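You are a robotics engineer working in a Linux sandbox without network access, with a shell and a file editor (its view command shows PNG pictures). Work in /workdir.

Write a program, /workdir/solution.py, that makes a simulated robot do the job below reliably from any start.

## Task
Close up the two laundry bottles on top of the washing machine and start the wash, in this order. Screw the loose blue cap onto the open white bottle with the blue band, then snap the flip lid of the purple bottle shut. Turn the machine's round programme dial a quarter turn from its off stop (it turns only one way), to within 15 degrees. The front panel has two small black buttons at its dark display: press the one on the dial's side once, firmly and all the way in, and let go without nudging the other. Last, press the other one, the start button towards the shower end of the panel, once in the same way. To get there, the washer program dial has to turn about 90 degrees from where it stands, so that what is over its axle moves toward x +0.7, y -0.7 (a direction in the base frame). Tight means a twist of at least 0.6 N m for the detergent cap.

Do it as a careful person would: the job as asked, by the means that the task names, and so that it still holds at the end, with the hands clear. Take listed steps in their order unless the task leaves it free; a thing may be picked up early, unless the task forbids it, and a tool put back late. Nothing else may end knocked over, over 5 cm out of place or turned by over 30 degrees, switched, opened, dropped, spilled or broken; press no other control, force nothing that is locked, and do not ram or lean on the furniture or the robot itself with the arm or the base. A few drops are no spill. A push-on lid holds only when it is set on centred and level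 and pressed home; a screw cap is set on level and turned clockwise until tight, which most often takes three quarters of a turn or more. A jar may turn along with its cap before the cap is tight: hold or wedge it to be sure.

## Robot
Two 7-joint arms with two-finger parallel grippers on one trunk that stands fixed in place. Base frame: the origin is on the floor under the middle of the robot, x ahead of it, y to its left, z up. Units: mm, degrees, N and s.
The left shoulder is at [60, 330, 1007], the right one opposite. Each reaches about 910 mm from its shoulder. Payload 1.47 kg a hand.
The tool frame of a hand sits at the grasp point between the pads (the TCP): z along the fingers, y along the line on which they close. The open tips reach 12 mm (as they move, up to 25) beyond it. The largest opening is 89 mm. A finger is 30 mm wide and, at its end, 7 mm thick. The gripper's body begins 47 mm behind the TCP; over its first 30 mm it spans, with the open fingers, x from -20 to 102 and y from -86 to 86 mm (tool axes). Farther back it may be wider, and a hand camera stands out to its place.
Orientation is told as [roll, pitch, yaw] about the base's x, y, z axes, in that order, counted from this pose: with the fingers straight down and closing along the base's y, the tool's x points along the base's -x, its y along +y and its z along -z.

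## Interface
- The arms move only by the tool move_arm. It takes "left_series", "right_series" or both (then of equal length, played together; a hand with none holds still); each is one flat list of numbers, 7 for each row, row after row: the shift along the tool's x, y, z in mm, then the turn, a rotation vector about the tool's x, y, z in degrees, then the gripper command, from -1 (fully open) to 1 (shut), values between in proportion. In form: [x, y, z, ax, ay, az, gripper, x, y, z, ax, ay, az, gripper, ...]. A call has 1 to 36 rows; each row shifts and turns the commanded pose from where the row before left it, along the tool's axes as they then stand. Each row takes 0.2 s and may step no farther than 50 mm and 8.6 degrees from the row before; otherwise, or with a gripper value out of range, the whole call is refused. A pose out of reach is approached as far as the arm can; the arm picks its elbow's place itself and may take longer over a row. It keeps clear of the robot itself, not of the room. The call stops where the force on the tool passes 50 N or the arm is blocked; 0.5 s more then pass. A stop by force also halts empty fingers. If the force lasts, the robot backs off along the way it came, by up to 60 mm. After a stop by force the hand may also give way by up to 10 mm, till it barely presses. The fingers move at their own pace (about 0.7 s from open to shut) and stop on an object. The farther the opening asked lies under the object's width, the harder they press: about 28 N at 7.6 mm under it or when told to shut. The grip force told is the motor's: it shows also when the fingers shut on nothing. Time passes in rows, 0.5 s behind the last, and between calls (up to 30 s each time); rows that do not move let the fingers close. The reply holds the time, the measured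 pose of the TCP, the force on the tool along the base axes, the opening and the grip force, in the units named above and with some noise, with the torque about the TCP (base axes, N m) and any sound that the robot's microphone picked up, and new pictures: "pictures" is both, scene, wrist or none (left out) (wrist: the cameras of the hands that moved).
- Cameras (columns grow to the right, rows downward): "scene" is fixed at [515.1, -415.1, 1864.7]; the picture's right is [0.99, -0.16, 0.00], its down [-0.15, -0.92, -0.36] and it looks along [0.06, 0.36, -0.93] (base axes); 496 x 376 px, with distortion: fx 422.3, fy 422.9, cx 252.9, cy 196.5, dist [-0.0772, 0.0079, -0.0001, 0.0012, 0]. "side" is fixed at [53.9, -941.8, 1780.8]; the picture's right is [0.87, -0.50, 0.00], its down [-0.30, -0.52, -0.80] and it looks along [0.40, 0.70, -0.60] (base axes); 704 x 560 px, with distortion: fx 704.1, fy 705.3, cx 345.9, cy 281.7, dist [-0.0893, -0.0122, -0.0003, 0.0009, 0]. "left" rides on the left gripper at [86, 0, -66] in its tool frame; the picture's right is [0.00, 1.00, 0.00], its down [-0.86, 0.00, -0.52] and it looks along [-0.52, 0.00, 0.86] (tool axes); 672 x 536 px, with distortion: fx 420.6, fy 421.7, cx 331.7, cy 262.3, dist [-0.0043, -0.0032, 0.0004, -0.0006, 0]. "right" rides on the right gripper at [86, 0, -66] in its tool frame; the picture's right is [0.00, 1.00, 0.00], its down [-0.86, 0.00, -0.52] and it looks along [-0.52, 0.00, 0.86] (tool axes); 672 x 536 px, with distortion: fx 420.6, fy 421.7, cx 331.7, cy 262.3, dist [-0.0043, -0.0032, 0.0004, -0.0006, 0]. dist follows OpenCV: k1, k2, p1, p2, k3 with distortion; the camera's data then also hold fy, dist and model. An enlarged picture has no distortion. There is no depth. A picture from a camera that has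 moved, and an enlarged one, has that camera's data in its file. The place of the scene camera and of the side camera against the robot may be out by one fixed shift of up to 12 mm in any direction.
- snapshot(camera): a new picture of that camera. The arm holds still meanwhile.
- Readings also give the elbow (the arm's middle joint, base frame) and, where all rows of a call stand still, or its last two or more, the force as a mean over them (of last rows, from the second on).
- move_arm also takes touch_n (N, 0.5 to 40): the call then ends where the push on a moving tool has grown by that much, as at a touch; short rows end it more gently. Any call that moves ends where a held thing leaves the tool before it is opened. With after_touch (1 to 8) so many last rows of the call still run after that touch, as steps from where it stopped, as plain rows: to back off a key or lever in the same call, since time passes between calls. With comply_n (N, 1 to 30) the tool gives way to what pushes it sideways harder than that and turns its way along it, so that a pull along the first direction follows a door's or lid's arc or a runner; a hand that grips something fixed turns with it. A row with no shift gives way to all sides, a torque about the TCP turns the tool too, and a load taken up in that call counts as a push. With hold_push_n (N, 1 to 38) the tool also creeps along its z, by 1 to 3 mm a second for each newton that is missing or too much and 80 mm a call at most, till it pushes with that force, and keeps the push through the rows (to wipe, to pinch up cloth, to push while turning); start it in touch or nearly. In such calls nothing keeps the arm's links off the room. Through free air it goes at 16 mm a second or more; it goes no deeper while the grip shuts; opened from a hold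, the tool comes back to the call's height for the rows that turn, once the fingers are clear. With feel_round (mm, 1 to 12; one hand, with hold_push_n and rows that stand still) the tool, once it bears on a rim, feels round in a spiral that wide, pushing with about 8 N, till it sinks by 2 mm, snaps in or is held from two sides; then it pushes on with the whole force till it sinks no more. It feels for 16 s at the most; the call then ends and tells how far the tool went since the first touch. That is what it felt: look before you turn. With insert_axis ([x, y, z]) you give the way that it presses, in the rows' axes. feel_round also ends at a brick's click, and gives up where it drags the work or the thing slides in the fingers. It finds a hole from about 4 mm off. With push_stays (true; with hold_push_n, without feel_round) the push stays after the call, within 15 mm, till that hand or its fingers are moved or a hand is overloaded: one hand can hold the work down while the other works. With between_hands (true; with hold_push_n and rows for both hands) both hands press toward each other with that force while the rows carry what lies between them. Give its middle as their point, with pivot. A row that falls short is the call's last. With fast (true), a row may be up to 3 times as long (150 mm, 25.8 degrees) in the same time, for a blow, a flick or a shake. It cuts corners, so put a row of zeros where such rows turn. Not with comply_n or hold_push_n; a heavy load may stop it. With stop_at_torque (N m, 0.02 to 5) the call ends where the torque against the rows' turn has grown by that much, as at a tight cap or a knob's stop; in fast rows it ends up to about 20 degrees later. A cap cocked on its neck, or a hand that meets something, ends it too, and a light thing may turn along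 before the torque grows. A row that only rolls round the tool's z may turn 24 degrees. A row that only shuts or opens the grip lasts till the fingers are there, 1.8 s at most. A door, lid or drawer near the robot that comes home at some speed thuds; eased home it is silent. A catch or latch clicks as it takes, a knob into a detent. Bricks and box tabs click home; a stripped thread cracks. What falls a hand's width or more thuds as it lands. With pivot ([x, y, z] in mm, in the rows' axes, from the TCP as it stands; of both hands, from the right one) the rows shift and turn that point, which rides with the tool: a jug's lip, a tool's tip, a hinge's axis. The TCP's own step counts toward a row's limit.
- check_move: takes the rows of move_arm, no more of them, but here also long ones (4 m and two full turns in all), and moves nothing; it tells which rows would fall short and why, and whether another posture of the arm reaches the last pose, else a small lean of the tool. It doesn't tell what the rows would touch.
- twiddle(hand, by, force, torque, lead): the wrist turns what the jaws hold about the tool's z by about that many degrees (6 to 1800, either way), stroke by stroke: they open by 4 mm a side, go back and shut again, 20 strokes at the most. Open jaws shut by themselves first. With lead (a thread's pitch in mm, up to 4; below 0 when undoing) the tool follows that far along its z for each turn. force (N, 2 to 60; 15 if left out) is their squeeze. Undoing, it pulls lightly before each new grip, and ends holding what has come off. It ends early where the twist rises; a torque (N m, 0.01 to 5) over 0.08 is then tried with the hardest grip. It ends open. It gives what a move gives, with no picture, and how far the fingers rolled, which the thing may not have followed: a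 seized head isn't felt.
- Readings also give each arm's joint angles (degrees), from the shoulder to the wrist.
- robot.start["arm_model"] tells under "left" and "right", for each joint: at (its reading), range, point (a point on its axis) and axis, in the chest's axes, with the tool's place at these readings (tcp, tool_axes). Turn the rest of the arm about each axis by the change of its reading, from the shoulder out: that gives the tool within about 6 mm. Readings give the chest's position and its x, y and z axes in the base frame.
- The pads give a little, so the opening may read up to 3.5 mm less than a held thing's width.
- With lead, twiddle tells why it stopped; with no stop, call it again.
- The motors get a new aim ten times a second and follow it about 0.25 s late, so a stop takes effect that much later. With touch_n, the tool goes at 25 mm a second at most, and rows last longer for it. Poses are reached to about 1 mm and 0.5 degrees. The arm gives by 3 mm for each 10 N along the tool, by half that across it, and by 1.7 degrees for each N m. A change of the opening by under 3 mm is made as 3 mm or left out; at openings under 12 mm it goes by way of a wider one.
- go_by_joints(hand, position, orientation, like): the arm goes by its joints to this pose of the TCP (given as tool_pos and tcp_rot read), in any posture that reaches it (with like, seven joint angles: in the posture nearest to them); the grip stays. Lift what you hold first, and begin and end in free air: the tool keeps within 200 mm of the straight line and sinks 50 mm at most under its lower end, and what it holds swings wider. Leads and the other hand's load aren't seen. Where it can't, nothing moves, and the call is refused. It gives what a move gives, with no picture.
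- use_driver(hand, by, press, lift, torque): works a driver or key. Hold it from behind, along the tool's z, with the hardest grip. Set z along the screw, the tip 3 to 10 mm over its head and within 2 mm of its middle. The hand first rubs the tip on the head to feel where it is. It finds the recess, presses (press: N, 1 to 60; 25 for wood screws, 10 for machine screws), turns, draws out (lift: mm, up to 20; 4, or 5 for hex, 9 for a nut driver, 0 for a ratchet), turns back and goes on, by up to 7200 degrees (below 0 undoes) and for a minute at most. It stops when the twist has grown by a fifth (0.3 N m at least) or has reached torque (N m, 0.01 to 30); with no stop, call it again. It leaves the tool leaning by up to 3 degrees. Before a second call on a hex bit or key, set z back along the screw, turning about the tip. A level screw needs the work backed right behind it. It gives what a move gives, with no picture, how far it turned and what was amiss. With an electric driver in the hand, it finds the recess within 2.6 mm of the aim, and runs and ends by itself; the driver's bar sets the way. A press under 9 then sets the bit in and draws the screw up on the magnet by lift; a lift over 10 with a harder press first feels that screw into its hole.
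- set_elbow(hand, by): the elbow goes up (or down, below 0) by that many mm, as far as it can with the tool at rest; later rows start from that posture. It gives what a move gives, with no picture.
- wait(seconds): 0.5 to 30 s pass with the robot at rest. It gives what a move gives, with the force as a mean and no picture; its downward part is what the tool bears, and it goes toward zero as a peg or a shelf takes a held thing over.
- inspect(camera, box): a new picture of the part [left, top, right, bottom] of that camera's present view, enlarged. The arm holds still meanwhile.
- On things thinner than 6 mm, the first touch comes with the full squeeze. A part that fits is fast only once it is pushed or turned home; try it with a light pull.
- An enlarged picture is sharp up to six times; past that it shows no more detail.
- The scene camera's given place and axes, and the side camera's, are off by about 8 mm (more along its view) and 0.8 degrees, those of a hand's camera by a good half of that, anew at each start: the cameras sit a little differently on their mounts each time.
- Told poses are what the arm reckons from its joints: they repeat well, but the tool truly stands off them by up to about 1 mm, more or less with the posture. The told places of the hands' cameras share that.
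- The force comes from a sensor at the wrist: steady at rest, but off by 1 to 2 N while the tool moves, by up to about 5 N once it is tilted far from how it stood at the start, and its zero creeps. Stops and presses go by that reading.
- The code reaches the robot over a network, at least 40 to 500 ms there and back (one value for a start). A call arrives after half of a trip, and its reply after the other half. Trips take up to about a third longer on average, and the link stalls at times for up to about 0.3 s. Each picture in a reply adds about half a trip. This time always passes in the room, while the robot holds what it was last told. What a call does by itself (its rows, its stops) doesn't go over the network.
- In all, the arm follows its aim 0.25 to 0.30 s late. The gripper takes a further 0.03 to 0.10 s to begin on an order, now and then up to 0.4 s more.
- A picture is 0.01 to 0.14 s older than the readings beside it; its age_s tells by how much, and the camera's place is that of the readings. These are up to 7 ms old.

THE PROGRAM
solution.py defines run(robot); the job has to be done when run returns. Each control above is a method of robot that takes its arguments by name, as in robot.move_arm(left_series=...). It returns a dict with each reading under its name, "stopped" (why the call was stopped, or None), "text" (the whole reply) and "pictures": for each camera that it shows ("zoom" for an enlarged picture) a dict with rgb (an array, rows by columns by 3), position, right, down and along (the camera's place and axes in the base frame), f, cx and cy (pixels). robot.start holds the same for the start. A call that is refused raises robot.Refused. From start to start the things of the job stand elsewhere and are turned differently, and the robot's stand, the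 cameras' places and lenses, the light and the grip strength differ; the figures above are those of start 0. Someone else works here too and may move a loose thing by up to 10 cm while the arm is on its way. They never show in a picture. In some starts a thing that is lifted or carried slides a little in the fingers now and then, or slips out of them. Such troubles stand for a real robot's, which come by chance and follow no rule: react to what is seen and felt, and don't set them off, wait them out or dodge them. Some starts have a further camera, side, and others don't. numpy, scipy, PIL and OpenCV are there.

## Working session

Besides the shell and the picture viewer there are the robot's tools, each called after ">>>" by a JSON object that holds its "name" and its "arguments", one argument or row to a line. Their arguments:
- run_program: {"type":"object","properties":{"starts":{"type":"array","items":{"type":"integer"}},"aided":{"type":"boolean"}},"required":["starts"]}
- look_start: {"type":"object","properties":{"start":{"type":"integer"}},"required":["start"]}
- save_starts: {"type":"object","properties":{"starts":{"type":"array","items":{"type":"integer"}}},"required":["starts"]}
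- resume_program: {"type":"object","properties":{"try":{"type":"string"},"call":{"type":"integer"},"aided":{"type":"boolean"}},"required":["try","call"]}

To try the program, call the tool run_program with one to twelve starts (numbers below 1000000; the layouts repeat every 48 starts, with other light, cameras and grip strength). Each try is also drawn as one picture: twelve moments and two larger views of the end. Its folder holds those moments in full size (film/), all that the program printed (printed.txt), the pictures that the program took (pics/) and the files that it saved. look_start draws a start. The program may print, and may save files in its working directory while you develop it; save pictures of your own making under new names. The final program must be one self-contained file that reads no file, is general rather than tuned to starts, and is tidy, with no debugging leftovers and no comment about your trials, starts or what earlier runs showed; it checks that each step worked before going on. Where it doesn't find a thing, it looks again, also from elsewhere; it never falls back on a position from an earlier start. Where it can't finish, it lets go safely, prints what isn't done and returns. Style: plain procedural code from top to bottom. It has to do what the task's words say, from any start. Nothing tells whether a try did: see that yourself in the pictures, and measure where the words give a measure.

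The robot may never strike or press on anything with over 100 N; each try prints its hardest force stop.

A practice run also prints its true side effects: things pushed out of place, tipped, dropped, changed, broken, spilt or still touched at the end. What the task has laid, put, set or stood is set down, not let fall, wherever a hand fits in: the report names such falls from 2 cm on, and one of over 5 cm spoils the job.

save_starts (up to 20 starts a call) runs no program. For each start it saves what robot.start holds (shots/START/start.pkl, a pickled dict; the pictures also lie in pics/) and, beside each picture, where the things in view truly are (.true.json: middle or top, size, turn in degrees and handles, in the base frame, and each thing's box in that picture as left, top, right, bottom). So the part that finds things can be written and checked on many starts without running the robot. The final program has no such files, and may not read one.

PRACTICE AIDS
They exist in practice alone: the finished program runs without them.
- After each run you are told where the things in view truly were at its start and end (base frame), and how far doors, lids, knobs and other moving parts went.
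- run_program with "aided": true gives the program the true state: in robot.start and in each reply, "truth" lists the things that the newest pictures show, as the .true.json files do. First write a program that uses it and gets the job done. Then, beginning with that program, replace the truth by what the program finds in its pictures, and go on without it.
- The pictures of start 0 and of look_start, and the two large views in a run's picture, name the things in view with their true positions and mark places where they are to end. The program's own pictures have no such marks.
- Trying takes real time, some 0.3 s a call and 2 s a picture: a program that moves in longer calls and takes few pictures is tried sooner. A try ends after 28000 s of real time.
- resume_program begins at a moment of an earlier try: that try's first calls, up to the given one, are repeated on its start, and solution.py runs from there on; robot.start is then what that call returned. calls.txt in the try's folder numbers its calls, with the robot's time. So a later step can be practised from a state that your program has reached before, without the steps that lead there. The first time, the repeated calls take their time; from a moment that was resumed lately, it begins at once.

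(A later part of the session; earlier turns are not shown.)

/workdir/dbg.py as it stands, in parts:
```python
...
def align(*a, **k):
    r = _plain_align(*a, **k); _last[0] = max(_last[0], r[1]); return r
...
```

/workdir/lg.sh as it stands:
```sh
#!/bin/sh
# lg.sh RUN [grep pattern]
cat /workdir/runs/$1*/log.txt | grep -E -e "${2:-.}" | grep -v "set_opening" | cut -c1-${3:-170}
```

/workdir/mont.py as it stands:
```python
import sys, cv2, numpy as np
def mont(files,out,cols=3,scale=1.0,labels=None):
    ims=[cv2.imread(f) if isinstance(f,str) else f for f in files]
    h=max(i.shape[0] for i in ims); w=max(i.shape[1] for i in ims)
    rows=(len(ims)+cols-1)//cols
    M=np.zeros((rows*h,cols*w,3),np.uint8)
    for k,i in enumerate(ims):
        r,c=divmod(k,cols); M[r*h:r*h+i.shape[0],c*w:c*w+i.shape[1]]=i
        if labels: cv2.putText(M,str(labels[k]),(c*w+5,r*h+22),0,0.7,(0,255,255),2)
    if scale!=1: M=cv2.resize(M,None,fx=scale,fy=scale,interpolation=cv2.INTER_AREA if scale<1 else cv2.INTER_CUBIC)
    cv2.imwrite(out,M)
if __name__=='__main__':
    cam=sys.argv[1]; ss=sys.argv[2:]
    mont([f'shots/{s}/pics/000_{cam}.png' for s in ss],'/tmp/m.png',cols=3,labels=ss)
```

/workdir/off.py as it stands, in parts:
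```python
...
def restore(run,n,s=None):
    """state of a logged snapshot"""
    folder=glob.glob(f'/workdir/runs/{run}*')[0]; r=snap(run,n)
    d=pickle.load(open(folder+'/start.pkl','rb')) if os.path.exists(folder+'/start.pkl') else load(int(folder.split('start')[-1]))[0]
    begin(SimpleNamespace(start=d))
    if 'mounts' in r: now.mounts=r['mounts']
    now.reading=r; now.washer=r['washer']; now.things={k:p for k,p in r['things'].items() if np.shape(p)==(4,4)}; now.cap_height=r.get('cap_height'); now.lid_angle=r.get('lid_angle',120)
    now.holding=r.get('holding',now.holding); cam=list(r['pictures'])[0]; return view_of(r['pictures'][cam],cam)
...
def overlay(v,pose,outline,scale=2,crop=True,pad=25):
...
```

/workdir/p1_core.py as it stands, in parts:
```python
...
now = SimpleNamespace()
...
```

>>> {"name": "run_program", "arguments": {
  "starts": [1,3,45,22,0,2,4,7,21,12,40,31],
  "aided": true
}}

```text
start 1: the program ran to its end; ended at 362 s after 156 calls; force stops 0; side effects: none; picture: runs/020_start1/film.png
truly, at the start (base frame, mm): detergent bottle middle [617.0, 168.0, 945.0], turned -83.0 degrees; wool wash flip lid middle [772.0, -62.0, 1098.0], turned to 120.0 degrees (shut 0.0, open 150.0); washer program dial middle [554.0, -149.0, 783.0], turned to 0.0 degrees (shut 0.0, open 310.0); washer temperature button middle [660.0, -233.0, 758.0], slid to -0.0 (shut 0.0, open 3.0); washer start button middle [740.0, -313.0, 758.0], slid to -0.0 (shut 0.0, open 3.0); toilet roll middle [786.0, 247.0, 1172.0], turned -72.0 degrees; detergent cap middle [601.0, -35.0, 861.0], turned -135.0 degrees
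truly, at the end (base frame, mm): detergent bottle middle [618.0, 166.0, 945.0], turned -83.0 degrees; wool wash flip lid middle [752.0, -85.0, 1087.0], turned to -0.0 degrees (shut 0.0, open 150.0); washer program dial middle [554.0, -149.0, 783.0], turned to 89.9 degrees (shut 0.0, open 310.0); washer temperature button middle [660.0, -233.0, 758.0], slid to -0.0 (shut 0.0, open 3.0); washer start button middle [740.0, -313.0, 758.0], slid to -0.0 (shut 0.0, open 3.0); wool wash middle [752.0, -85.0, 967.0], turned -50.0 degrees; washer door middle [563.0, -141.0, 495.0], turned to 0.0 degrees (shut 0.0, open 125.0); scent bead jar middle [901.0, -89.0, 917.0], turned -135.0 degrees
truly, parts that move: wool wash flip lid turns from 0 (shut) to 150 (open) degrees: 120 at the start, -0 to 120 on the way, -0 at the end; washer program dial turns from 0 (shut) to 310 (open) degrees: 0 at the start, 0 to 89.9 on the way, 89.9 at the end; washer temperature button slides from 0 (shut) to 3 (open) mm: -0 at the start, -0 to 2.9 on the way, -0 at the end; washer start button slides from 0 (shut) to 3 (open) mm: -0 at the start, -0 to 2.8 on the way, -0 at the end; detergent drawer slides from 0 (shut) to 170 (open) mm: 0 at the start, 0 to 0 on the way, 0 at the end; left tall cabinet door turns from 0 (shut) to 105 (open) degrees: 0 at the start, 0 to 0 on the way, 0 at the end; washer door turns from 0 (shut) to 125 (open) degrees: 0 at the start, 0 to 0 on the way, 0 at the end
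All done.

start 3: the program ran to its end; ended at 314 s after 190 calls; force stops 0; side effects: none; picture: runs/020_start3/film.png
truly, at the start (base frame, mm): detergent bottle middle [767.0, 72.0, 945.0], turned 108.0 degrees; wool wash flip lid middle [772.0, -62.0, 1098.0], turned to 120.0 degrees (shut 0.0, open 150.0); washer program dial middle [554.0, -149.0, 783.0], turned to 0.0 degrees (shut 0.0, open 310.0); washer temperature button middle [660.0, -233.0, 758.0], slid to -0.0 (shut 0.0, open 3.0); washer start button middle [740.0, -313.0, 758.0], slid to -0.0 (shut 0.0, open 3.0)
truly, at the end (base frame, mm): detergent bottle middle [747.0, 72.0, 945.0], turned 106.0 degrees; wool wash flip lid middle [749.0, -85.0, 1087.0], turned to -0.0 degrees (shut 0.0, open 150.0); washer program dial middle [554.0, -149.0, 783.0], turned to 90.1 degrees (shut 0.0, open 310.0); washer temperature button middle [660.0, -233.0, 758.0], slid to -0.0 (shut 0.0, open 3.0); washer start button middle [740.0, -313.0, 758.0], slid to -0.0 (shut 0.0, open 3.0); detergent cap middle [747.0, 72.0, 1032.0], turned -117.0 degrees; wool wash middle [750.0, -85.0, 967.0], turned -45.0 degrees; toilet roll middle [792.0, 241.0, 1027.0], turned -41.0 degrees; toilet roll middle [879.0, 163.0, 1027.0], turned 53.0 degrees; toilet roll middle [786.0, 247.0, 1172.0], turned -72.0 degrees; toilet roll middle [889.0, 153.0, 1172.0], turned -25.0 degrees; jar lid middle [901.0, -89.0, 991.0], turned -135.0 degrees; toilet roll middle [874.0, 161.0, 929.0], turned 6.0 degrees; toilet roll middle [957.0, 77.0, 1027.0], turned 147.0 degrees; toilet roll middle [795.0, 247.0, 929.0], turned -88.0 degrees; scent bead jar middle [901.0, -89.0, 917.0], turned -135.0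 degrees
truly, parts that move: wool wash flip lid turns from 0 (shut) to 150 (open) degrees: 120 at the start, -0 to 120 on the way, -0 at the end; washer program dial turns from 0 (shut) to 310 (open) degrees: 0 at the start, 0 to 90.1 on the way, 90.1 at the end; washer temperature button slides from 0 (shut) to 3 (open) mm: -0 at the start, -0 to 2.9 on the way, -0 at the end; washer start button slides from 0 (shut) to 3 (open) mm: -0 at the start, -0 to 2.9 on the way, -0 at the end; left tall cabinet door turns from 0 (shut) to 105 (open) degrees: 0 at the start, 0 to 0 on the way, 0 at the end; detergent drawer slides from 0 (shut) to 170 (open) mm: 0 at the start, 0 to 0 on the way, 0 at the end; washer door turns from 0 (shut) to 125 (open) degrees: 0 at the start, 0 to 0 on the way, 0 at the end
All done.

start 45: the program ran to its end; ended at 508 s after 275 calls; force stops 0; side effects: none; picture: runs/020_start45/film.png
truly, at the start (base frame, mm): detergent bottle middle [608.0, 579.0, 945.0], turned -57.0 degrees; wool wash flip lid middle [640.0, 502.0, 1098.0], turned to 120.0 degrees (shut 0.0, open 150.0); washer program dial middle [547.0, 286.0, 783.0], turned to 0.0 degrees (shut 0.0, open 310.0); washer temperature button middle [682.0, 302.0, 758.0], slid to -0.0 (shut 0.0, open 3.0); washer start button middle [795.0, 302.0, 758.0], slid to -0.0 (shut 0.0, open 3.0); toilet roll middle [431.0, 730.0, 1172.0], turned -27.0 degrees; left tall cabinet door middle [392.0, 652.0, 1586.0], turned to 0.0 degrees (shut 0.0, open 105.0); toilet roll middle [440.0, 730.0, 1027.0], turned 4.0 degrees; wool wash middle [521.0, 792.0, 1406.0], turned -3.0 degrees; toilet roll middle [311.0, 733.0, 929.0], turned -90.0 degrees
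truly, at the end (base frame, mm): detergent bottle middle [591.0, 579.0, 945.0], turned -59.0 degrees; wool wash flip lid middle [642.0, 471.0, 1087.0], turned to -0.0 degrees (shut 0.0, open 150.0); washer program dial middle [547.0, 286.0, 783.0], turned to 90.3 degrees (shut 0.0, open 310.0); washer temperature button middle [682.0, 302.0, 758.0], slid to -0.0 (shut 0.0, open 3.0); washer start button middle [795.0, 302.0, 758.0], slid to -0.0 (shut 0.0, open 3.0); wool wash middle [642.0, 472.0, 967.0], turned -5.0 degrees; washer door middle [548.0, 298.0, 495.0], turned to 0.0 degrees (shut 0.0, open 125.0); scent bead jar middle [750.0, 574.0, 917.0], turned -90.0 degrees; jar lid middle [750.0, 574.0, 991.0], turned -90.0 degrees; detergent drawer middle [336.0, 392.0, 764.0], slid to 0.0 (shut 0.0, open 170.0)
truly, parts that move: wool wash flip lid turns from 0 (shut) to 150 (open) degrees: 120 at the start, -0 to 120 on the way, -0 at the end; washer program dial turns from 0 (shut) to 310 (open) degrees: 0 at the start, 0 to 90.3 on the way, 90.3 at the end; washer temperature button slides from 0 (shut) to 3 (open) mm: -0 at the start, -0 to 2.9 on the way, -0 at the end; washer start button slides from 0 (shut) to 3 (open) mm: -0 at the start, -0 to 2.8 on the way, -0 at the end; left tall cabinet door turns from 0 (shut) to 105 (open) degrees: 0 at the start, 0 to 0 on the way, 0 at the end; right tall cabinet door turns from 0 (shut) to 86 (open) degrees: 0 at the start, 0 to 0 on the way, 0 at the end; detergent drawer slides from 0 (shut) to 170 (open) mm: 0 at the start, 0 to 0 on the way, 0 at the end; washer door turns from 0 (shut) to 125 (open) degrees: 0 at the start, 0 to 0 on the way, 0 at the end
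All done.

start 22: the program ran to its end; ended at 328 s after 200 calls; force stops 0; side effects: none; picture: runs/020_start22/film.png
truly, at the start (base frame, mm): detergent bottle middle [313.0, 589.0, 945.0], turned -108.0 degrees; wool wash flip lid middle [640.0, 502.0, 1098.0], turned to 120.0 degrees (shut 0.0, open 150.0); washer program dial middle [547.0, 286.0, 783.0], turned to 0.0 degrees (shut 0.0, open 310.0); washer temperature button middle [682.0, 302.0, 758.0], slid to -0.0 (shut 0.0, open 3.0); washer start button middle [795.0, 302.0, 758.0], slid to -0.0 (shut 0.0, open 3.0)
truly, at the end (base frame, mm): detergent bottle middle [296.0, 573.0, 945.0], turned -108.0 degrees; wool wash flip lid middle [642.0, 471.0, 1087.0], turned to -0.0 degrees (shut 0.0, open 150.0); washer program dial middle [547.0, 286.0, 783.0], turned to 89.4 degrees (shut 0.0, open 310.0); washer temperature button middle [682.0, 302.0, 758.0], slid to -0.0 (shut 0.0, open 3.0); washer start button middle [795.0, 302.0, 758.0], slid to -0.0 (shut 0.0, open 3.0); wool wash middle [642.0, 471.0, 967.0], turned -4.0 degrees; washer door middle [548.0, 298.0, 495.0], turned to 0.0 degrees (shut 0.0, open 125.0); scent bead jar middle [750.0, 574.0, 917.0], turned -90.0 degrees; jar lid middle [750.0, 574.0, 991.0], turned -90.0 degrees
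truly, parts that move: wool wash flip lid turns from 0 (shut) to 150 (open) degrees: 120 at the start, -0 to 120 on the way, -0 at the end; washer program dial turns from 0 (shut) to 310 (open) degrees: 0 at the start, 0 to 89.4 on the way, 89.4 at the end; washer temperature button slides from 0 (shut) to 3 (open) mm: -0 at the start, -0 to 2.8 on the way, -0 at the end; washer start button slides from 0 (shut) to 3 (open) mm: -0 at the start, -0 to 2.9 on the way, -0 at the end; detergent drawer slides from 0 (shut) to 170 (open) mm: 0 at the start, 0 to 0 on the way, 0 at the end; washer door turns from 0 (shut) to 125 (open) degrees: 0 at the start, 0 to 0 on the way, 0 at the end; left tall cabinet door turns from 0 (shut) to 105 (open) degrees: 0 at the start, 0 to 0 on the way, 0 at the end
All done.

start 0: the program ran to its end; ended at 287 s after 158 calls; force stops 0; side effects: none; picture: runs/020_start0/film.png
truly, at the start (base frame, mm): detergent bottle middle [537.0, 81.0, 945.0], turned -37.0 degrees; wool wash flip lid middle [843.0, -62.0, 1098.0], turned to 120.0 degrees (shut 0.0, open 150.0); washer program dial middle [625.0, -149.0, 783.0], turned to 0.0 degrees (shut 0.0, open 310.0); washer temperature button middle [731.0, -233.0, 758.0], slid to -0.0 (shut 0.0, open 3.0); washer start button middle [811.0, -313.0, 758.0], slid to -0.0 (shut 0.0, open 3.0); detergent cap middle [672.0, -35.0, 861.0], turned -135.0 degrees; toilet roll middle [856.0, 247.0, 1172.0], turned -72.0 degrees
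truly, at the end (base frame, mm): detergent bottle middle [540.0, 81.0, 945.0], turned -39.0 degrees; wool wash flip lid middle [820.0, -85.0, 1087.0], turned to -0.0 degrees (shut 0.0, open 150.0); washer program dial middle [625.0, -149.0, 783.0], turned to 89.6 degrees (shut 0.0, open 310.0); washer temperature button middle [731.0, -233.0, 758.0], slid to -0.0 (shut 0.0, open 3.0); washer start button middle [811.0, -313.0, 758.0], slid to -0.0 (shut 0.0, open 3.0); wool wash middle [820.0, -85.0, 967.0], turned -45.0 degrees; detergent cap middle [540.0, 81.0, 1032.0], turned -171.0 degrees; toilet roll middle [960.0, 153.0, 1172.0], turned -25.0 degrees; toilet roll middle [856.0, 247.0, 1172.0], turned -72.0 degrees; jar lid middle [972.0, -89.0, 991.0], turned -135.0 degrees; toilet roll middle [950.0, 163.0, 1027.0], turned 53.0 degrees; toilet roll middle [863.0, 241.0, 1027.0], turned -41.0 degrees; toilet roll middle [1027.0, 77.0, 1027.0], turned 147.0 degrees; scent bead jar middle [972.0, -89.0, 917.0], turned -135.0 degrees; toilet roll middle [945.0, 161.0, 929.0], turned 6.0 degrees; toilet roll middle [866.0, 247.0, 929.0], turned -88.0 degrees
truly, parts that move: wool wash flip lid turns from 0 (shut) to 150 (open) degrees: 120 at the start, -0 to 120 on the way, -0 at the end; washer program dial turns from 0 (shut) to 310 (open) degrees: 0 at the start, 0 to 89.6 on the way, 89.6 at the end; washer temperature button slides from 0 (shut) to 3 (open) mm: -0 at the start, -0 to 2.8 on the way, -0 at the end; washer start button slides from 0 (shut) to 3 (open) mm: -0 at the start, -0 to 2.9 on the way, -0 at the end; detergent drawer slides from 0 (shut) to 170 (open) mm: 0 at the start, 0 to 0 on the way, 0 at the end; washer door turns from 0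 (shut) to 125 (open) degrees: 0 at the start, 0 to 0 on the way, 0 at the end
All done.

start 2: the program ran to its end; ended at 284 s after 141 calls; force stops 0; side effects: none; picture: runs/020_start2/film.png
truly, at the start (base frame, mm): detergent bottle middle [559.0, 207.0, 945.0], turned -170.0 degrees; wool wash flip lid middle [808.0, -27.0, 1098.0], turned to 120.0 degrees (shut 0.0, open 150.0); washer program dial middle [589.0, -113.0, 783.0], turned to 0.0 degrees (shut 0.0, open 310.0); washer temperature button middle [696.0, -198.0, 758.0], slid to -0.0 (shut 0.0, open 3.0); washer start button middle [776.0, -278.0, 758.0], slid to -0.0 (shut 0.0, open 3.0)
truly, at the end (base frame, mm): detergent bottle middle [555.0, 205.0, 945.0], turned -177.0 degrees; wool wash flip lid middle [785.0, -50.0, 1087.0], turned to -0.0 degrees (shut 0.0, open 150.0); washer program dial middle [589.0, -113.0, 783.0], turned to 89.7 degrees (shut 0.0, open 310.0); washer temperature button middle [696.0, -198.0, 758.0], slid to -0.0 (shut 0.0, open 3.0); washer start button middle [776.0, -278.0, 758.0], slid to -0.0 (shut 0.0, open 3.0); wool wash middle [785.0, -49.0, 967.0], turned -45.0 degrees; washer door middle [598.0, -106.0, 495.0], turned to 0.0 degrees (shut 0.0, open 125.0); detergent cap middle [555.0, 205.0, 1032.0], turned -100.0 degrees; scent bead jar middle [936.0, -54.0, 917.0], turned -135.0 degrees
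truly, parts that move: wool wash flip lid turns from 0 (shut) to 150 (open) degrees: 120 at the start, -0 to 120 on the way, -0 at the end; washer program dial turns from 0 (shut) to 310 (open) degrees: 0 at the start, 0 to 89.7 on the way, 89.7 at the end; washer temperature button slides from 0 (shut) to 3 (open) mm: -0 at the start, -0 to 2.9 on the way, -0 at the end; washer start button slides from 0 (shut) to 3 (open) mm: -0 at the start, -0 to 2.9 on the way, -0 at the end; detergent drawer slides from 0 (shut) to 170 (open) mm: 0 at the start, 0 to 0 on the way, 0 at the end; left tall cabinet door turns from 0 (shut) to 105 (open) degrees: 0 at the start, 0 to 0 on the way, 0 at the end; washer door turns from 0 (shut) to 125 (open) degrees: 0 at the start, 0 to 0 on the way, 0 at the end
All done.

start 4: the program ran to its end; ended at 316 s after 181 calls; force stops 0; side effects: none; picture: runs/020_start4/film.png
truly, at the start (base frame, mm): detergent bottle middle [635.0, 85.0, 945.0], turned 100.0 degrees; wool wash flip lid middle [772.0, -62.0, 1098.0], turned to 120.0 degrees (shut 0.0, open 150.0); washer program dial middle [554.0, -149.0, 783.0], turned to 0.0 degrees (shut 0.0, open 310.0); washer temperature button middle [660.0, -233.0, 758.0], slid to -0.0 (shut 0.0, open 3.0); washer start button middle [740.0, -313.0, 758.0], slid to -0.0 (shut 0.0, open 3.0); detergent cap middle [601.0, -35.0, 861.0], turned -135.0 degrees; toilet roll middle [786.0, 247.0, 1172.0], turned -72.0 degrees
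truly, at the end (base frame, mm): detergent bottle middle [635.0, 85.0, 945.0], turned 102.0 degrees; wool wash flip lid middle [752.0, -85.0, 1087.0], turned to -0.0 degrees (shut 0.0, open 150.0); washer program dial middle [554.0, -149.0, 783.0], turned to 89.9 degrees (shut 0.0, open 310.0); washer temperature button middle [660.0, -233.0, 758.0], slid to -0.0 (shut 0.0, open 3.0); washer start button middle [740.0, -313.0, 758.0], slid to -0.0 (shut 0.0, open 3.0); wool wash middle [752.0, -85.0, 967.0], turned -50.0 degrees; washer door middle [563.0, -142.0, 495.0], turned to 0.0 degrees (shut 0.0, open 125.0); scent bead jar middle [901.0, -89.0, 917.0], turned -135.0 degrees; jar lid middle [901.0, -89.0, 991.0], turned -135.0 degrees
truly, parts that move: wool wash flip lid turns from 0 (shut) to 150 (open) degrees: 120 at the start, -0 to 120 on the way, -0 at the end; washer program dial turns from 0 (shut) to 310 (open) degrees: 0 at the start, 0 to 89.9 on the way, 89.9 at the end; washer temperature button slides from 0 (shut) to 3 (open) mm: -0 at the start, -0 to 2.9 on the way, -0 at the end; washer start button slides from 0 (shut) to 3 (open) mm: -0 at the start, -0 to 2.9 on the way, -0 at the end; detergent drawer slides from 0 (shut) to 170 (open) mm: 0 at the start, 0 to 0 on the way, 0 at the end; left tall cabinet door turns from 0 (shut) to 105 (open) degrees: 0 at the start, 0 to 0 on the way, 0 at the end; washer door turns from 0 (shut) to 125 (open) degrees: 0 at the start, 0 to 0 on the way, 0 at the end
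All done.

start 7: the program ran to its end; ended at 415 s after 200 calls; force stops 0; side effects: none; picture: runs/020_start7/film.png
truly, at the start (base frame, mm): detergent bottle middle [825.0, 155.0, 945.0], turned -46.0 degrees; wool wash flip lid middle [843.0, 9.0, 1098.0], turned to 120.0 degrees (shut 0.0, open 150.0); washer program dial middle [625.0, -78.0, 783.0], turned to 0.0 degrees (shut 0.0, open 310.0); washer temperature button middle [731.0, -163.0, 758.0], slid to -0.0 (shut 0.0, open 3.0); washer start button middle [811.0, -243.0, 758.0], slid to -0.0 (shut 0.0, open 3.0)
truly, at the end (base frame, mm): detergent bottle middle [804.0, 155.0, 945.0], turned -41.0 degrees; wool wash flip lid middle [825.0, -13.0, 1087.0], turned to -0.0 degrees (shut 0.0, open 150.0); washer program dial middle [625.0, -78.0, 783.0], turned to 90.2 degrees (shut 0.0, open 310.0); washer temperature button middle [731.0, -163.0, 758.0], slid to -0.0 (shut 0.0, open 3.0); washer start button middle [811.0, -243.0, 758.0], slid to -0.0 (shut 0.0, open 3.0); detergent cap middle [804.0, 155.0, 1032.0], turned -65.0 degrees; wool wash middle [826.0, -13.0, 967.0], turned -55.0 degrees; toilet roll middle [863.0, 311.0, 1027.0], turned -41.0 degrees; toilet roll middle [950.0, 234.0, 1027.0], turned 53.0 degrees; toilet roll middle [856.0, 317.0, 1172.0], turned -72.0 degrees; toilet roll middle [960.0, 223.0, 1172.0], turned -25.0 degrees; jar lid middle [972.0, -18.0, 991.0], turned -135.0 degrees; toilet roll middle [945.0, 232.0, 929.0], turned 6.0 degrees; toilet roll middle [866.0, 317.0, 929.0], turned -88.0 degrees; toilet roll middle [1027.0, 148.0, 1027.0], turned 147.0 degrees; scent bead jar middle [972.0, -18.0, 917.0], turned -135.0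 degrees
truly, parts that move: wool wash flip lid turns from 0 (shut) to 150 (open) degrees: 120 at the start, -0 to 120 on the way, -0 at the end; washer program dial turns from 0 (shut) to 310 (open) degrees: 0 at the start, 0 to 90.2 on the way, 90.2 at the end; washer temperature button slides from 0 (shut) to 3 (open) mm: -0 at the start, -0 to 2.9 on the way, -0 at the end; washer start button slides from 0 (shut) to 3 (open) mm: -0 at the start, -0 to 2.8 on the way, -0 at the end; detergent drawer slides from 0 (shut) to 170 (open) mm: 0 at the start, 0 to 0 on the way, 0 at the end; washer door turns from 0 (shut) to 125 (open) degrees: 0 at the start, 0 to 0 on the way, 0 at the end
Trouble: the bottle could not be approached
All done.

start 21: the program ran to its end; ended at 257 s after 136 calls; force stops 0; side effects: none; picture: runs/020_start21/film.png
truly, at the start (base frame, mm): detergent bottle middle [298.0, 409.0, 945.0], turned -150.0 degrees; wool wash flip lid middle [590.0, 552.0, 1098.0], turned to 120.0 degrees (shut 0.0, open 150.0); washer program dial middle [497.0, 336.0, 783.0], turned to 0.0 degrees (shut 0.0, open 310.0); washer temperature button middle [632.0, 352.0, 758.0], slid to -0.0 (shut 0.0, open 3.0); washer start button middle [745.0, 352.0, 758.0], slid to -0.0 (shut 0.0, open 3.0)
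truly, at the end (base frame, mm): detergent bottle middle [297.0, 408.0, 945.0], turned -150.0 degrees; wool wash flip lid middle [592.0, 521.0, 1087.0], turned to -0.0 degrees (shut 0.0, open 150.0); washer program dial middle [497.0, 336.0, 783.0], turned to 90.2 degrees (shut 0.0, open 310.0); washer temperature button middle [632.0, 352.0, 758.0], slid to -0.0 (shut 0.0, open 3.0); washer start button middle [745.0, 352.0, 758.0], slid to -0.0 (shut 0.0, open 3.0); wool wash middle [592.0, 521.0, 966.0], turned -4.0 degrees; washer door middle [498.0, 348.0, 495.0], turned to 0.0 degrees (shut 0.0, open 125.0); scent bead jar middle [700.0, 624.0, 917.0], turned -90.0 degrees; jar lid middle [700.0, 624.0, 991.0], turned -90.0 degrees
truly, parts that move: wool wash flip lid turns from 0 (shut) to 150 (open) degrees: 120 at the start, -0 to 120 on the way, -0 at the end; washer program dial turns from 0 (shut) to 310 (open) degrees: 0 at the start, 0 to 90.2 on the way, 90.2 at the end; washer temperature button slides from 0 (shut) to 3 (open) mm: -0 at the start, -0 to 2.9 on the way, -0 at the end; washer start button slides from 0 (shut) to 3 (open) mm: -0 at the start, -0 to 2.9 on the way, -0 at the end; detergent drawer slides from 0 (shut) to 170 (open) mm: 0 at the start, 0 to 0 on the way, 0 at the end; washer door turns from 0 (shut) to 125 (open) degrees: 0 at the start, 0 to 0 on the way, 0 at the end
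All done.

start 12: the program ran to its end; ended at 487 s after 298 calls; force stops 0; side effects: none; picture: runs/020_start12/film.png
truly, at the start (base frame, mm): detergent bottle middle [810.0, 115.0, 945.0], turned -45.0 degrees; wool wash flip lid middle [843.0, -62.0, 1098.0], turned to 120.0 degrees (shut 0.0, open 150.0); washer program dial middle [625.0, -149.0, 783.0], turned to 0.0 degrees (shut 0.0, open 310.0); washer temperature button middle [731.0, -233.0, 758.0], slid to -0.0 (shut 0.0, open 3.0); washer start button middle [811.0, -313.0, 758.0], slid to -0.0 (shut 0.0, open 3.0); detergent cap middle [672.0, -35.0, 861.0], turned -135.0 degrees; toilet roll middle [856.0, 247.0, 1172.0], turned -72.0 degrees
truly, at the end (base frame, mm): detergent bottle middle [766.0, 81.0, 945.0], turned -47.0 degrees; wool wash flip lid middle [826.0, -84.0, 1087.0], turned to -0.0 degrees (shut 0.0, open 150.0); washer program dial middle [625.0, -149.0, 783.0], turned to 89.0 degrees (shut 0.0, open 310.0); washer temperature button middle [731.0, -233.0, 758.0], slid to -0.0 (shut 0.0, open 3.0); washer start button middle [811.0, -313.0, 758.0], slid to -0.0 (shut 0.0, open 3.0); detergent cap middle [766.0, 81.0, 1032.0], turned -168.0 degrees; toilet roll middle [863.0, 240.0, 1027.0], turned -41.0 degrees; wool wash middle [826.0, -84.0, 966.0], turned -56.0 degrees; toilet roll middle [856.0, 247.0, 1172.0], turned -72.0 degrees; toilet roll middle [950.0, 163.0, 1027.0], turned 53.0 degrees; toilet roll middle [866.0, 247.0, 929.0], turned -88.0 degrees; toilet roll middle [960.0, 152.0, 1172.0], turned -25.0 degrees; toilet roll middle [945.0, 161.0, 929.0], turned 6.0 degrees; toilet roll middle [774.0, 334.0, 929.0], turned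 -135.0 degrees; jar lid middle [972.0, -89.0, 991.0], turned -135.0 degrees; toilet roll middle [1027.0, 77.0, 1027.0], turned 147.0 degrees
truly, parts that move: wool wash flip lid turns from 0 (shut) to 150 (open) degrees: 120 at the start, -0 to 120 on the way, -0 at the end; washer program dial turns from 0 (shut) to 310 (open) degrees: 0 at the start, 0 to 89 on the way, 89 at the end; washer temperature button slides from 0 (shut) to 3 (open) mm: -0 at the start, -0 to 3 on the way, -0 at the end; washer start button slides from 0 (shut) to 3 (open) mm: -0 at the start, -0 to 3 on the way, -0 at the end; detergent drawer slides from 0 (shut) to 170 (open) mm: 0 at the start, 0 to 0 on the way, 0 at the end; left tall cabinet door turns from 0 (shut) to 105 (open) degrees: 0 at the start, 0 to 0 on the way, 0 at the end; washer door turns from 0 (shut) to 125 (open) degrees: 0 at the start, 0 to 0 on the way, 0 at the end
Trouble: the bottle could not be approached
Trouble: the bottle could not be approached
Trouble in letting go: the arms find no clear way there
Trouble: not found: cap
Trouble: the white bottle can't be carried
Trouble: the white bottle can't be carried
Trouble: the white bottle can't be carried
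Trouble: the white bottle can't be carried
Not done: put the white bottle back

start 40: the program ran to its end; ended at 316 s after 185 calls; force stops 0; side effects: none; picture: runs/020_start40/film.png
truly, at the start (base frame, mm): detergent bottle middle [440.0, 539.0, 945.0], turned -70.0 degrees; wool wash flip lid middle [640.0, 502.0, 1098.0], turned to 120.0 degrees (shut 0.0, open 150.0); washer program dial middle [547.0, 286.0, 783.0], turned to 0.0 degrees (shut 0.0, open 310.0); washer temperature button middle [682.0, 302.0, 758.0], slid to -0.0 (shut 0.0, open 3.0); washer start button middle [795.0, 302.0, 758.0], slid to -0.0 (shut 0.0, open 3.0)
truly, at the end (base frame, mm): detergent bottle middle [440.0, 540.0, 945.0], turned -72.0 degrees; wool wash flip lid middle [641.0, 471.0, 1087.0], turned to -0.0 degrees (shut 0.0, open 150.0); washer program dial middle [547.0, 286.0, 783.0], turned to 90.0 degrees (shut 0.0, open 310.0); washer temperature button middle [682.0, 302.0, 758.0], slid to -0.0 (shut 0.0, open 3.0); washer start button middle [795.0, 302.0, 758.0], slid to -0.0 (shut 0.0, open 3.0); wool wash middle [641.0, 471.0, 967.0], turned -4.0 degrees; washer door middle [548.0, 298.0, 495.0], turned to 0.0 degrees (shut 0.0, open 125.0); scent bead jar middle [750.0, 574.0, 917.0], turned -90.0 degrees; jar lid middle [750.0, 574.0, 991.0], turned -90.0 degrees
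truly, parts that move: wool wash flip lid turns from 0 (shut) to 150 (open) degrees: 120 at the start, -0 to 120 on the way, -0 at the end; washer program dial turns from 0 (shut) to 310 (open) degrees: 0 at the start, 0 to 90 on the way, 90 at the end; washer temperature button slides from 0 (shut) to 3 (open) mm: -0 at the start, -0 to 2.9 on the way, -0 at the end; washer start button slides from 0 (shut) to 3 (open) mm: -0 at the start, -0 to 2.8 on the way, -0 at the end; left tall cabinet door turns from 0 (shut) to 105 (open) degrees: 0 at the start, 0 to 0 on the way, 0 at the end; detergent drawer slides from 0 (shut) to 170 (open) mm: 0 at the start, 0 to 0 on the way, 0 at the end; washer door turns from 0 (shut) to 125 (open) degrees: 0 at the start, 0 to 0 on the way, 0 at the end
All done.

start 31: the program ran to its end; ended at 278 s after 132 calls; force stops 0; side effects: none; picture: runs/020_start31/film.png
truly, at the start (base frame, mm): detergent bottle middle [351.0, 437.0, 945.0], turned 122.0 degrees; wool wash flip lid middle [590.0, 552.0, 1098.0], turned to 120.0 degrees (shut 0.0, open 150.0); washer program dial middle [497.0, 336.0, 783.0], turned to 0.0 degrees (shut 0.0, open 310.0); washer temperature button middle [632.0, 352.0, 758.0], slid to -0.0 (shut 0.0, open 3.0); washer start button middle [745.0, 352.0, 758.0], slid to -0.0 (shut 0.0, open 3.0); toilet roll middle [381.0, 780.0, 1172.0], turned -27.0 degrees
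truly, at the end (base frame, mm): detergent bottle middle [349.0, 436.0, 945.0], turned 116.0 degrees; wool wash flip lid middle [593.0, 524.0, 1087.0], turned to -0.0 degrees (shut 0.0, open 150.0); washer program dial middle [497.0, 336.0, 783.0], turned to 90.7 degrees (shut 0.0, open 310.0); washer temperature button middle [632.0, 352.0, 758.0], slid to -0.0 (shut 0.0, open 3.0); washer start button middle [745.0, 352.0, 758.0], slid to -0.0 (shut 0.0, open 3.0); wool wash middle [593.0, 524.0, 967.0], turned -9.0 degrees; washer door middle [498.0, 348.0, 495.0], turned to 0.0 degrees (shut 0.0, open 125.0); scent bead jar middle [700.0, 624.0, 917.0], turned -90.0 degrees; jar lid middle [700.0, 624.0, 991.0], turned -90.0 degrees
truly, parts that move: wool wash flip lid turns from 0 (shut) to 150 (open) degrees: 120 at the start, -0 to 120 on the way, -0 at the end; washer program dial turns from 0 (shut) to 310 (open) degrees: 0 at the start, 0 to 90.7 on the way, 90.7 at the end; washer temperature button slides from 0 (shut) to 3 (open) mm: -0 at the start, -0 to 3 on the way, -0 at the end; washer start button slides from 0 (shut) to 3 (open) mm: -0 at the start, -0 to 2.8 on the way, -0 at the end; detergent drawer slides from 0 (shut) to 170 (open) mm: 0 at the start, 0 to 0 on the way, 0 at the end; washer door turns from 0 (shut) to 125 (open) degrees: 0 at the start, 0 to 0 on the way, 0 at the end
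All done.
```

```bash
cd /workdir && ./lg.sh 020_start12 . 150 | grep -v "^#.*go_to/go_to" | sed -n 1,125p
```

```text
   go right True head10 dip29 gap96 res58 score42 calls1 cpu0.1
   see#2 bottle 0.83 [-51.  301.2 850. ] yaw0.0 err[-3.3 -3.1]
   see#2 cap 1.00 [-44.4  99.  850. ] yaw0.0 err[-3.1 -1.6]
   see#2 purple 0.97 [ 96.3 165.1 850. ] yaw-2.2
washer err [-4.4 -4.   0. ] 0.57 {'left': np.float64(0.95), 'right': np.float64(1.0)}
   go right False head-6 dip15 gap19 res25 score33 calls0 cpu0.1
   go left True head-179 dip90 gap99 res36 score43 calls1 cpu0.0
   go right True head-6 dip15 gap19 res25 score33 calls1 cpu0.1
   see#5 bottle 0.87 [-48.9 304.9 850. ] yaw0.0 err[-1.2  0.6]
#6 t22 carry_bottle/approach  r p[ -43.1  249.9 1056.7] F[ 0.3 -1.6 -0.8] Tz0.04 w88.9  
   see#7 bottle 0.93 [-48.3 304.6 850. ] yaw0.0 err[-0.6  0.4]
#9 t26 carry_bottle/take {'touch_n': 6} r p[ -47.6  293.5 1045.7] F[ 0.3 -1.6 -0.6] Tz0.03 w64.1  
#11 t33 bring_bottle_in_reach/carry_bottle  r p[-225.8  166.9 1052. ] F[ 0.6 -1.5 -3.6] Tz0.07 w35.6  
   TRUE bottle[-227.  178.  952.][-45.0, 0]
#12 t34 bring_bottle_in_reach/carry_bottle {'touch_n': 6} r p[-226.   167.7 1045.3] F[ 0.5 -1.8 -0.7] Tz0.04 w35.6  
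   TRUE bottle[-227.  178.  945.][-45.0, 0]
#14 t37 carry_bottle/release  r p[-219.3  100.3 1061.5] F[ 0.3 -1.3 -0.8] Tz0.03 w64.1  
   see#16 bottle 1.00 [-226.6  178.7  850. ] yaw0.0 err[-0.1  0.6]
   go left False head80 dip75 gap26 res61 score30 calls0 cpu0.0
   go right True head-89 dip90 gap100 res39 score40 calls1 cpu0.1
   go left True head80 dip75 gap26 res61 score30 calls7 cpu0.1
   see#25 bottle 0.70 none
   see#25 cap 1.00 [-40.7  99.6 850. ] yaw0.0 err[ 0.6 -1. ]
#26 t60 pick_cap/approach  l p[-54.7  97.1 923.6] F[-0.5 -1.1  0.2] Tz0.04 w88.9  
   see#27 cap 1.00 [-40.7  99.9 850. ] yaw0.0 err[ 0.6 -0.7]
#29 t64 pick_cap/take {'touch_n': 6} l p[-43.3  98.6 880.6] F[-0.4 -0.8  0.3] Tz0.03 w64.1  
in hand 0.75 [ 0.9 -0.1 -0.9] tilt -0.6
#32 t67 set_cap_on/pick_cap  l p[-43.4  99.2 941.3] F[-0.4 -1.1 -0.1] Tz0.04 w42.1  
   TRUE cap[-41. 100. 921.][-135.0, 0]
   TRUE cap[-235.  150. 1156.][-70.0, 0]
   go left True head15 dip75 gap20 res61 score38 calls1 cpu0.1
   see#34 bottle 0.64 [-225.8  177.9  850. ] yaw0.0 err[ 0.7 -0.2]
#35 t72 set_cap_on/approach  l p[-233.2  153.9 1158.3] F[-0.1 -0.7  0. ] Tz0.01 w42.1  
   TRUE cap[-233.  156. 1139.][-70.0, 0]
   see#36 bottle 0.59 none
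#37 t74 set_cap_on/approach  l p[-234.1  149.  1178.2] F[-0.1 -0.8 -0.2] Tz0.01 w42.1  
   TRUE cap[-234.  151. 1158.][-70.0, 0]
   see#38 bottle 0.64 [-225.7  177.8  850. ] yaw0.0 err[ 0.8 -0.3]
   TRUE cap[-233.  151. 1156.][-70.0, 0]
   go left True head15 dip75 gap20 res61 score41 calls1 cpu0.0
   see#40 bottle 0.64 [-225.7  177.9  850. ] yaw0.0 err[ 0.8 -0.2]
#41 t78 set_cap_on/approach  l p[-232.8  153.  1158.2] F[-0.1 -0.8  0.1] Tz0.01 w42.1  
   TRUE cap[-232.  156. 1139.][-70.0, 0]
   see#42 bottle 0.61 none
#43 t80 set_cap_on/approach  l p[-233.9  147.7 1177.2] F[-0.1 -0.7 -0.4] Tz0.01 w42.1  
   TRUE cap[-233.  151. 1157.][-70.0, 0]
   see#44 bottle 0.66 [-225.9  177.7  850. ] yaw0.0 err[ 0.7 -0.4]
   TRUE cap[-232.  152. 1158.][-70.0, 0]
   go left True head15 dip75 gap20 res61 score41 calls1 cpu0.0
   see#46 bottle 0.64 [-225.7  177.9  850. ] yaw0.0 err[ 0.8 -0.2]
#47 t84 set_cap_on/approach  l p[-233.5  151.9 1157.4] F[-0.  -0.6 -0.4] Tz0.01 w42.1  
   TRUE cap[-233.  155. 1138.][-70.0, 0]
   see#48 bottle 0.61 none
#49 t86 set_cap_on/approach  l p[-233.5  148.4 1177.6] F[-0.1 -0.8 -0.1] Tz0.02 w42.1  
   TRUE cap[-233.  151. 1158.][-70.0, 0]
   see#50 bottle 0.66 [-225.9  177.9  850. ] yaw0.0 err[ 0.6 -0.2]
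Trouble: the bottle could not be approached
   TRUE cap[-69.  96. 969.][-135.0, 0]
   go left True head80 dip75 gap23 res64 score40 calls1 cpu0.1
#53 t97 attempt/let_go {'touch_n': 3} l p[-44.6 100.2 880.7] F[-0.3 -1.   0.6] Tz0.04 w42.1  STOP stopped in row 23 (left hand): the force on the tool
   TRUE cap[-43. 101. 861.][-135.0, 0]
#55 t100 let_go/release  l p[-67.7  95.9 968.2] F[-0.4 -1.1  0.1] Tz0.05 w88.6  
   go right True head10 dip29 gap96 res59 score43 calls1 cpu0.0
   see#59 cap 0.83 [-45.7 100.2 850. ] yaw0.0 err[-3.  -0.4]
   go left True head80 dip75 gap27 res61 score35 calls1 cpu0.1
   see#61 bottle 0.70 none
   see#61 cap 1.00 [-42.2 100.  850. ] yaw0.0 err[ 0.5 -0.6]
#62 t112 pick_cap/approach  l p[-56.5  96.8 924.3] F[-0.3 -0.8 -0.1] Tz0.03 w88.6  
   see#63 cap 0.98 [-42.  100.3 850. ] yaw0.0 err[ 0.7 -0.2]
#65 t118 pick_cap/take {'touch_n': 6} l p[-45.3 100.3 880.3] F[-0.4 -1.3  0.5] Tz0.06 w63.7  
in hand 0.68 [ 0.6 -0.4 -0.5] tilt 0.0
#68 t122 set_cap_on/pick_cap  l p[-44.5  99.8 941.4] F[-0.2 -1.1  0.1] Tz0.04 w42.1  
   TRUE cap[-41. 101. 922.][-135.0, 0]
   TRUE cap[-227.  150. 1157.][-56.0, 0]
   go left True head1 dip75 gap19 res54 score38 calls1 cpu0.1
   see#70 bottle 0.66 none
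#71 t127 set_cap_on/approach  l p[-226.5  145.3 1176.7] F[ 0.3 -0.6 -0.5] Tz0.02 w42.1  
   see#72 bottle 0.68 none
   go right True head10 dip29 gap97 res61 score47 calls1 cpu0.0
   see#74 bottle 0.77 [-228.9  177.3  850. ] yaw0.0 err[-2.4 -0.8]
   TRUE cap[-229.  149. 1157.][-55.0, 1]
   go left True head1 dip75 gap19 res55 score40 calls1 cpu0.0
   see#76 bottle 0.64 [-225.8  178.1  850. ] yaw0.0 err[0.7 0. ]
#77 t133 set_cap_on/approach  l p[-226.6  150.4 1158. ] F[-0.2 -0.9 -0.2] Tz0.00 w42.1  
   TRUE cap[-227.  154. 1139.][-56.0, 0]
   see#78 bottle 0.62 none
#79 t134 set_cap_on/approach  l p[-228.9  144.8 1175.3] F[ 0.6 -0.5 -0.3] Tz0.02 w42.1  
   TRUE cap[-229.  149. 1156.][-55.0, 1]
   TRUE cap[-229.  149. 1156.][-55.0, 0]
   see#80 bottle 0.66 [-225.6  178.   850. ] yaw0.0 err[ 0.9 -0.1]
   TRUE cap[-225.  150. 1158.][-56.0, 0]
   go left True head1 dip75 gap19 res54 score40 calls1 cpu0.0
   see#82 bottle 0.64 [-225.7  178.1  850. ] yaw0.0 err[0.8 0. ]
#83 t138 set_cap_on/approach  l p[-226.4  151.  1157.9] F[ 0.1 -0.6 -0.4] Tz0.01 w42.1  
   TRUE cap[-227.  155. 1139.][-55.0, 0]
   see#84 bottle 0.62 none
#85 t140 set_cap_on/approach  l p[-226.   146.3 1176. ] F[ 0.2 -0.5 -0.3] Tz0.02 w42.1  
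   TRUE cap[-227.  150. 1157.][-56.0, 0]
   see#86 bottle 0.64 none
Trouble: the bottle could not be approached
Trouble in letting go: the arms find no clear way there
   go right True head10 dip29 gap97 res61 score47 calls1 cpu0.0
   see#89 bottle 0.79 [-229.1  177.7  850. ] yaw0.0 err[-2.6 -0.4]
   go right True head10 dip29 gap97 res61 score47 calls1 cpu0.0
   TRUE cap[-201.  -35. 1297.][-108.0, 41]
   go left True head55 dip33 gap98 res79 score43 calls1 cpu0.0
   TRUE cap[ -97.  100. 1214.][-134.0, 25]
   go left True head80 dip50 gap96 res70 score44 calls1 cpu0.0
   go right True head-10 dip25 gap107 res68 score44 calls1 cpu0.0
   TRUE cap[-235.  165. 1173.][-151.0, 52]
   go left True head100 dip23 gap93 res57 score43 calls1 cpu0.0
Trouble: not found: cap
   TRUE cap[-72.  96. 968.][-136.0, 0]
   go left True head81 dip75 gap24 res64 score37 calls1 cpu0.0
#102 t169 attempt/let_go {'touch_n': 3} l p[-45.8 100.  880.5] F[-0.4 -1.3  0.3] Tz0.05 w42.1  STOP stopped in row 23 (left hand): the force on the to
   TRUE cap[-43. 101. 861.][-136.0, 0]
#104 t172 let_go/release  l p[-69.2  95.6 965.2] F[-0.4 -1.5 -0.6] Tz0.07 w88.9  
   go right True head10 dip29 gap97 res53 score44 calls1 cpu0.0
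   see#108 cap 0.89 [-45.7 100.2 850. ] yaw0.0 err[-3.  -0.4]
   go left True head80 dip75 gap27 res61 score35 calls1 cpu0.0
   see#110 cap 1.00 [-42.5 100.2 850. ] yaw0.0 err[ 0.2 -0.4]
   see#110 bottle 0.70 none
#111 t182 pick_cap/approach  l p[-57.2  97.9 924.1] F[-0.4 -1.2 -0.1] Tz0.05 w88.9  
   see#112 cap 0.98 [-42.4 100.3 850. ] yaw0.0 err[ 0.3 -0.3]
#114 t186 pick_cap/take {'touch_n': 6} l p[-45.9  99.7 880.6] F[-0.2 -1.1 -0.2] Tz0.05 w64.1  
```

```bash
cd /workdir && ./lg.sh 020_start7 . 150 | grep -v "^#.*go_to/go_to" | grep -B28 -A6 Trouble
```

```text
   TRUE cap[-44.  95. 921.][-135.0, 0]
   TRUE cap[-220.  110. 1157.][-80.0, 0]
   go left True head-15 dip75 gap20 res56 score38 calls1 cpu0.1
   see#31 bottle 0.66 [-225.5  135.9  850. ] yaw0.0 err[ 0.4 -1.6]
#32 t73 set_cap_on/approach  l p[-219.5  112.1 1158. ] F[ 1.4  0.3 -1.1] Tz0.06 w42.8  
   TRUE cap[-220.  115. 1138.][-80.0, 1]
   see#33 bottle 0.62 none
#34 t76 set_cap_on/approach  l p[-218.5  108.4 1176.1] F[ 1.3  0.8 -1.5] Tz0.06 w42.8  
   TRUE cap[-220.  111. 1157.][-75.0, 1]
   TRUE cap[-219.  111. 1158.][-75.0, 0]
   see#35 bottle 0.66 [-225.4  136.1  850. ] yaw0.0 err[ 0.6 -1.4]
   TRUE cap[-218.  109. 1160.][-74.0, 0]
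   go left True head-15 dip75 gap20 res56 score41 calls1 cpu0.0
   see#37 bottle 0.64 [-225.5  136.2  850. ] yaw0.0 err[ 0.4 -1.3]
#38 t81 set_cap_on/approach  l p[-219.4  112.1 1156.9] F[ 1.4  0.1 -1. ] Tz0.06 w42.8  
   TRUE cap[-220.  115. 1137.][-74.0, 0]
   see#39 bottle 0.59 none
#40 t83 set_cap_on/approach  l p[-216.9  107.5 1178. ] F[ 1.3  0.1 -1. ] Tz0.04 w42.8  
   TRUE cap[-218.  111. 1159.][-75.0, 0]
   see#41 bottle 0.62 [-225.4  136.   850. ] yaw0.0 err[ 0.6 -1.5]
   go left True head-15 dip75 gap20 res56 score41 calls1 cpu0.0
   see#43 bottle 0.66 [-225.4  136.1  850. ] yaw0.0 err[ 0.5 -1.4]
#44 t88 set_cap_on/approach  l p[-218.2  112.5 1158.3] F[ 1.3  0.1 -0.6] Tz0.06 w42.8  
   TRUE cap[-219.  115. 1139.][-75.0, 0]
   see#45 bottle 0.59 none
#46 t91 set_cap_on/approach  l p[-218.1  107.7 1176.9] F[ 1.3  0.5 -0.9] Tz0.04 w42.8  
   TRUE cap[-219.  111. 1157.][-74.0, 0]
   see#47 bottle 0.66 [-225.3  136.   850. ] yaw0.0 err[ 0.6 -1.5]
Trouble: the bottle could not be approached
   TRUE cap[-61.  74. 968.][-130.0, 0]
   go left True head40 dip75 gap25 res69 score41 calls1 cpu0.1
#50 t103 attempt/let_go {'touch_n': 3} l p[-44.6  94.  880.6] F[ 0.6 -0.6  0.5] Tz0.04 w42.8  STOP stopped in row 23 (left hand): the force on the too
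   TRUE cap[-44.  96. 861.][-130.0, 0]
#52 t107 let_go/release  l p[-59.8  75.8 967.1] F[ 0.6 -0.8 -0.2] Tz0.04 w88.7  
   go right True head10 dip29 gap97 res60 score47 calls1 cpu0.0
```

```bash
cd /workdir && export OMP_NUM_THREADS=1 OPENBLAS_NUM_THREADS=1 && cat > t29.py <<'E'
from off import *
ims=[];lab=[]
for run,n in [('020_start12',34),('020_start12',36),('020_start12',70),('020_start7',31),('020_start7',33),('020_start12',25)]:
    v=restore(run,n); pose,met=align(v,now.things['bottle'],bottle_outline,(10,10,1,0,0,0),10)
    ims.append(overlay(v,pose,bottle_outline,scale=1,crop=False)); lab.append(f'{run} {n} {met:.2f}')
mont(ims,'/tmp/m.png',cols=3,labels=lab,scale=0.8)
E
python t29.py; ./lg.sh 020_start12 "TRUE bottle|see.*bottle|Trouble|purple" 150 | tail -22
```

```text
   TRUE bottle[-229.  180.  945.][-45.0, 0] cap[-229.  179. 1034.][3.0, 0]
   TRUE bottle[-229.  178.  945.][-46.0, 1] cap[-229.  177. 1034.][-86.0, 1]
   TRUE bottle[-231.  180.  945.][-45.0, 0] cap[-231.  180. 1033.][-86.0, 0]
   TRUE bottle[-229.  180.  945.][-45.0, 0] cap[-229.  179. 1033.][-86.0, 1]
   TRUE bottle[-229.  177.  946.][-47.0, 1] cap[-229.  176. 1033.][-168.0, 1]
   see#171 bottle 0.95 [-228.3  176.4  850. ] yaw0.0 err[-0.4 -1.7]
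   TRUE bottle[-229.  180.  945.][-47.0, 0] cap[-229.  180. 1032.][-168.0, 0]
   see#187 purple 0.94 [100.  167.8 850. ] yaw-0.4 err[ 0.7 -0.7]
   see#189 purple 0.96 [ 99.7 168.1 850. ] yaw-0.3 err[ 0.3 -0.4]
   see#197 purple 0.96 [103.7 172.4 850. ] yaw-9.3 err[ 0.7 -1. ]
   see#205 purple 0.51 none
   see#205 bottle 0.99 [-227.7  180.1  850. ] yaw0.0 err[ 0.9 -0.1]
   see#207 bottle 1.00 [-228.   179.6  850. ] yaw0.0 err[ 0.6 -0.6]
   TRUE bottle[-55. 248. 953.][-47.0, 0] cap[ -55.  248. 1040.][-168.0, 0]
   TRUE bottle[-55. 248. 945.][-47.0, 0] cap[ -55.  248. 1032.][-168.0, 0]
   see#216 purple 0.85 [101.9 174.1 850. ] yaw-8.6 err[-1.   0.7]
   see#216 bottle 0.95 [-54.3 249.1 850. ] yaw0.0 err[ 1.  -0.2]
Trouble: the white bottle can't be carried
Trouble: the white bottle can't be carried
Trouble: the white bottle can't be carried
Trouble: the white bottle can't be carried
   see#259 bottle 1.00 [-63.1 247.7 850. ] yaw0.4 err[-2.1  4.3]
```

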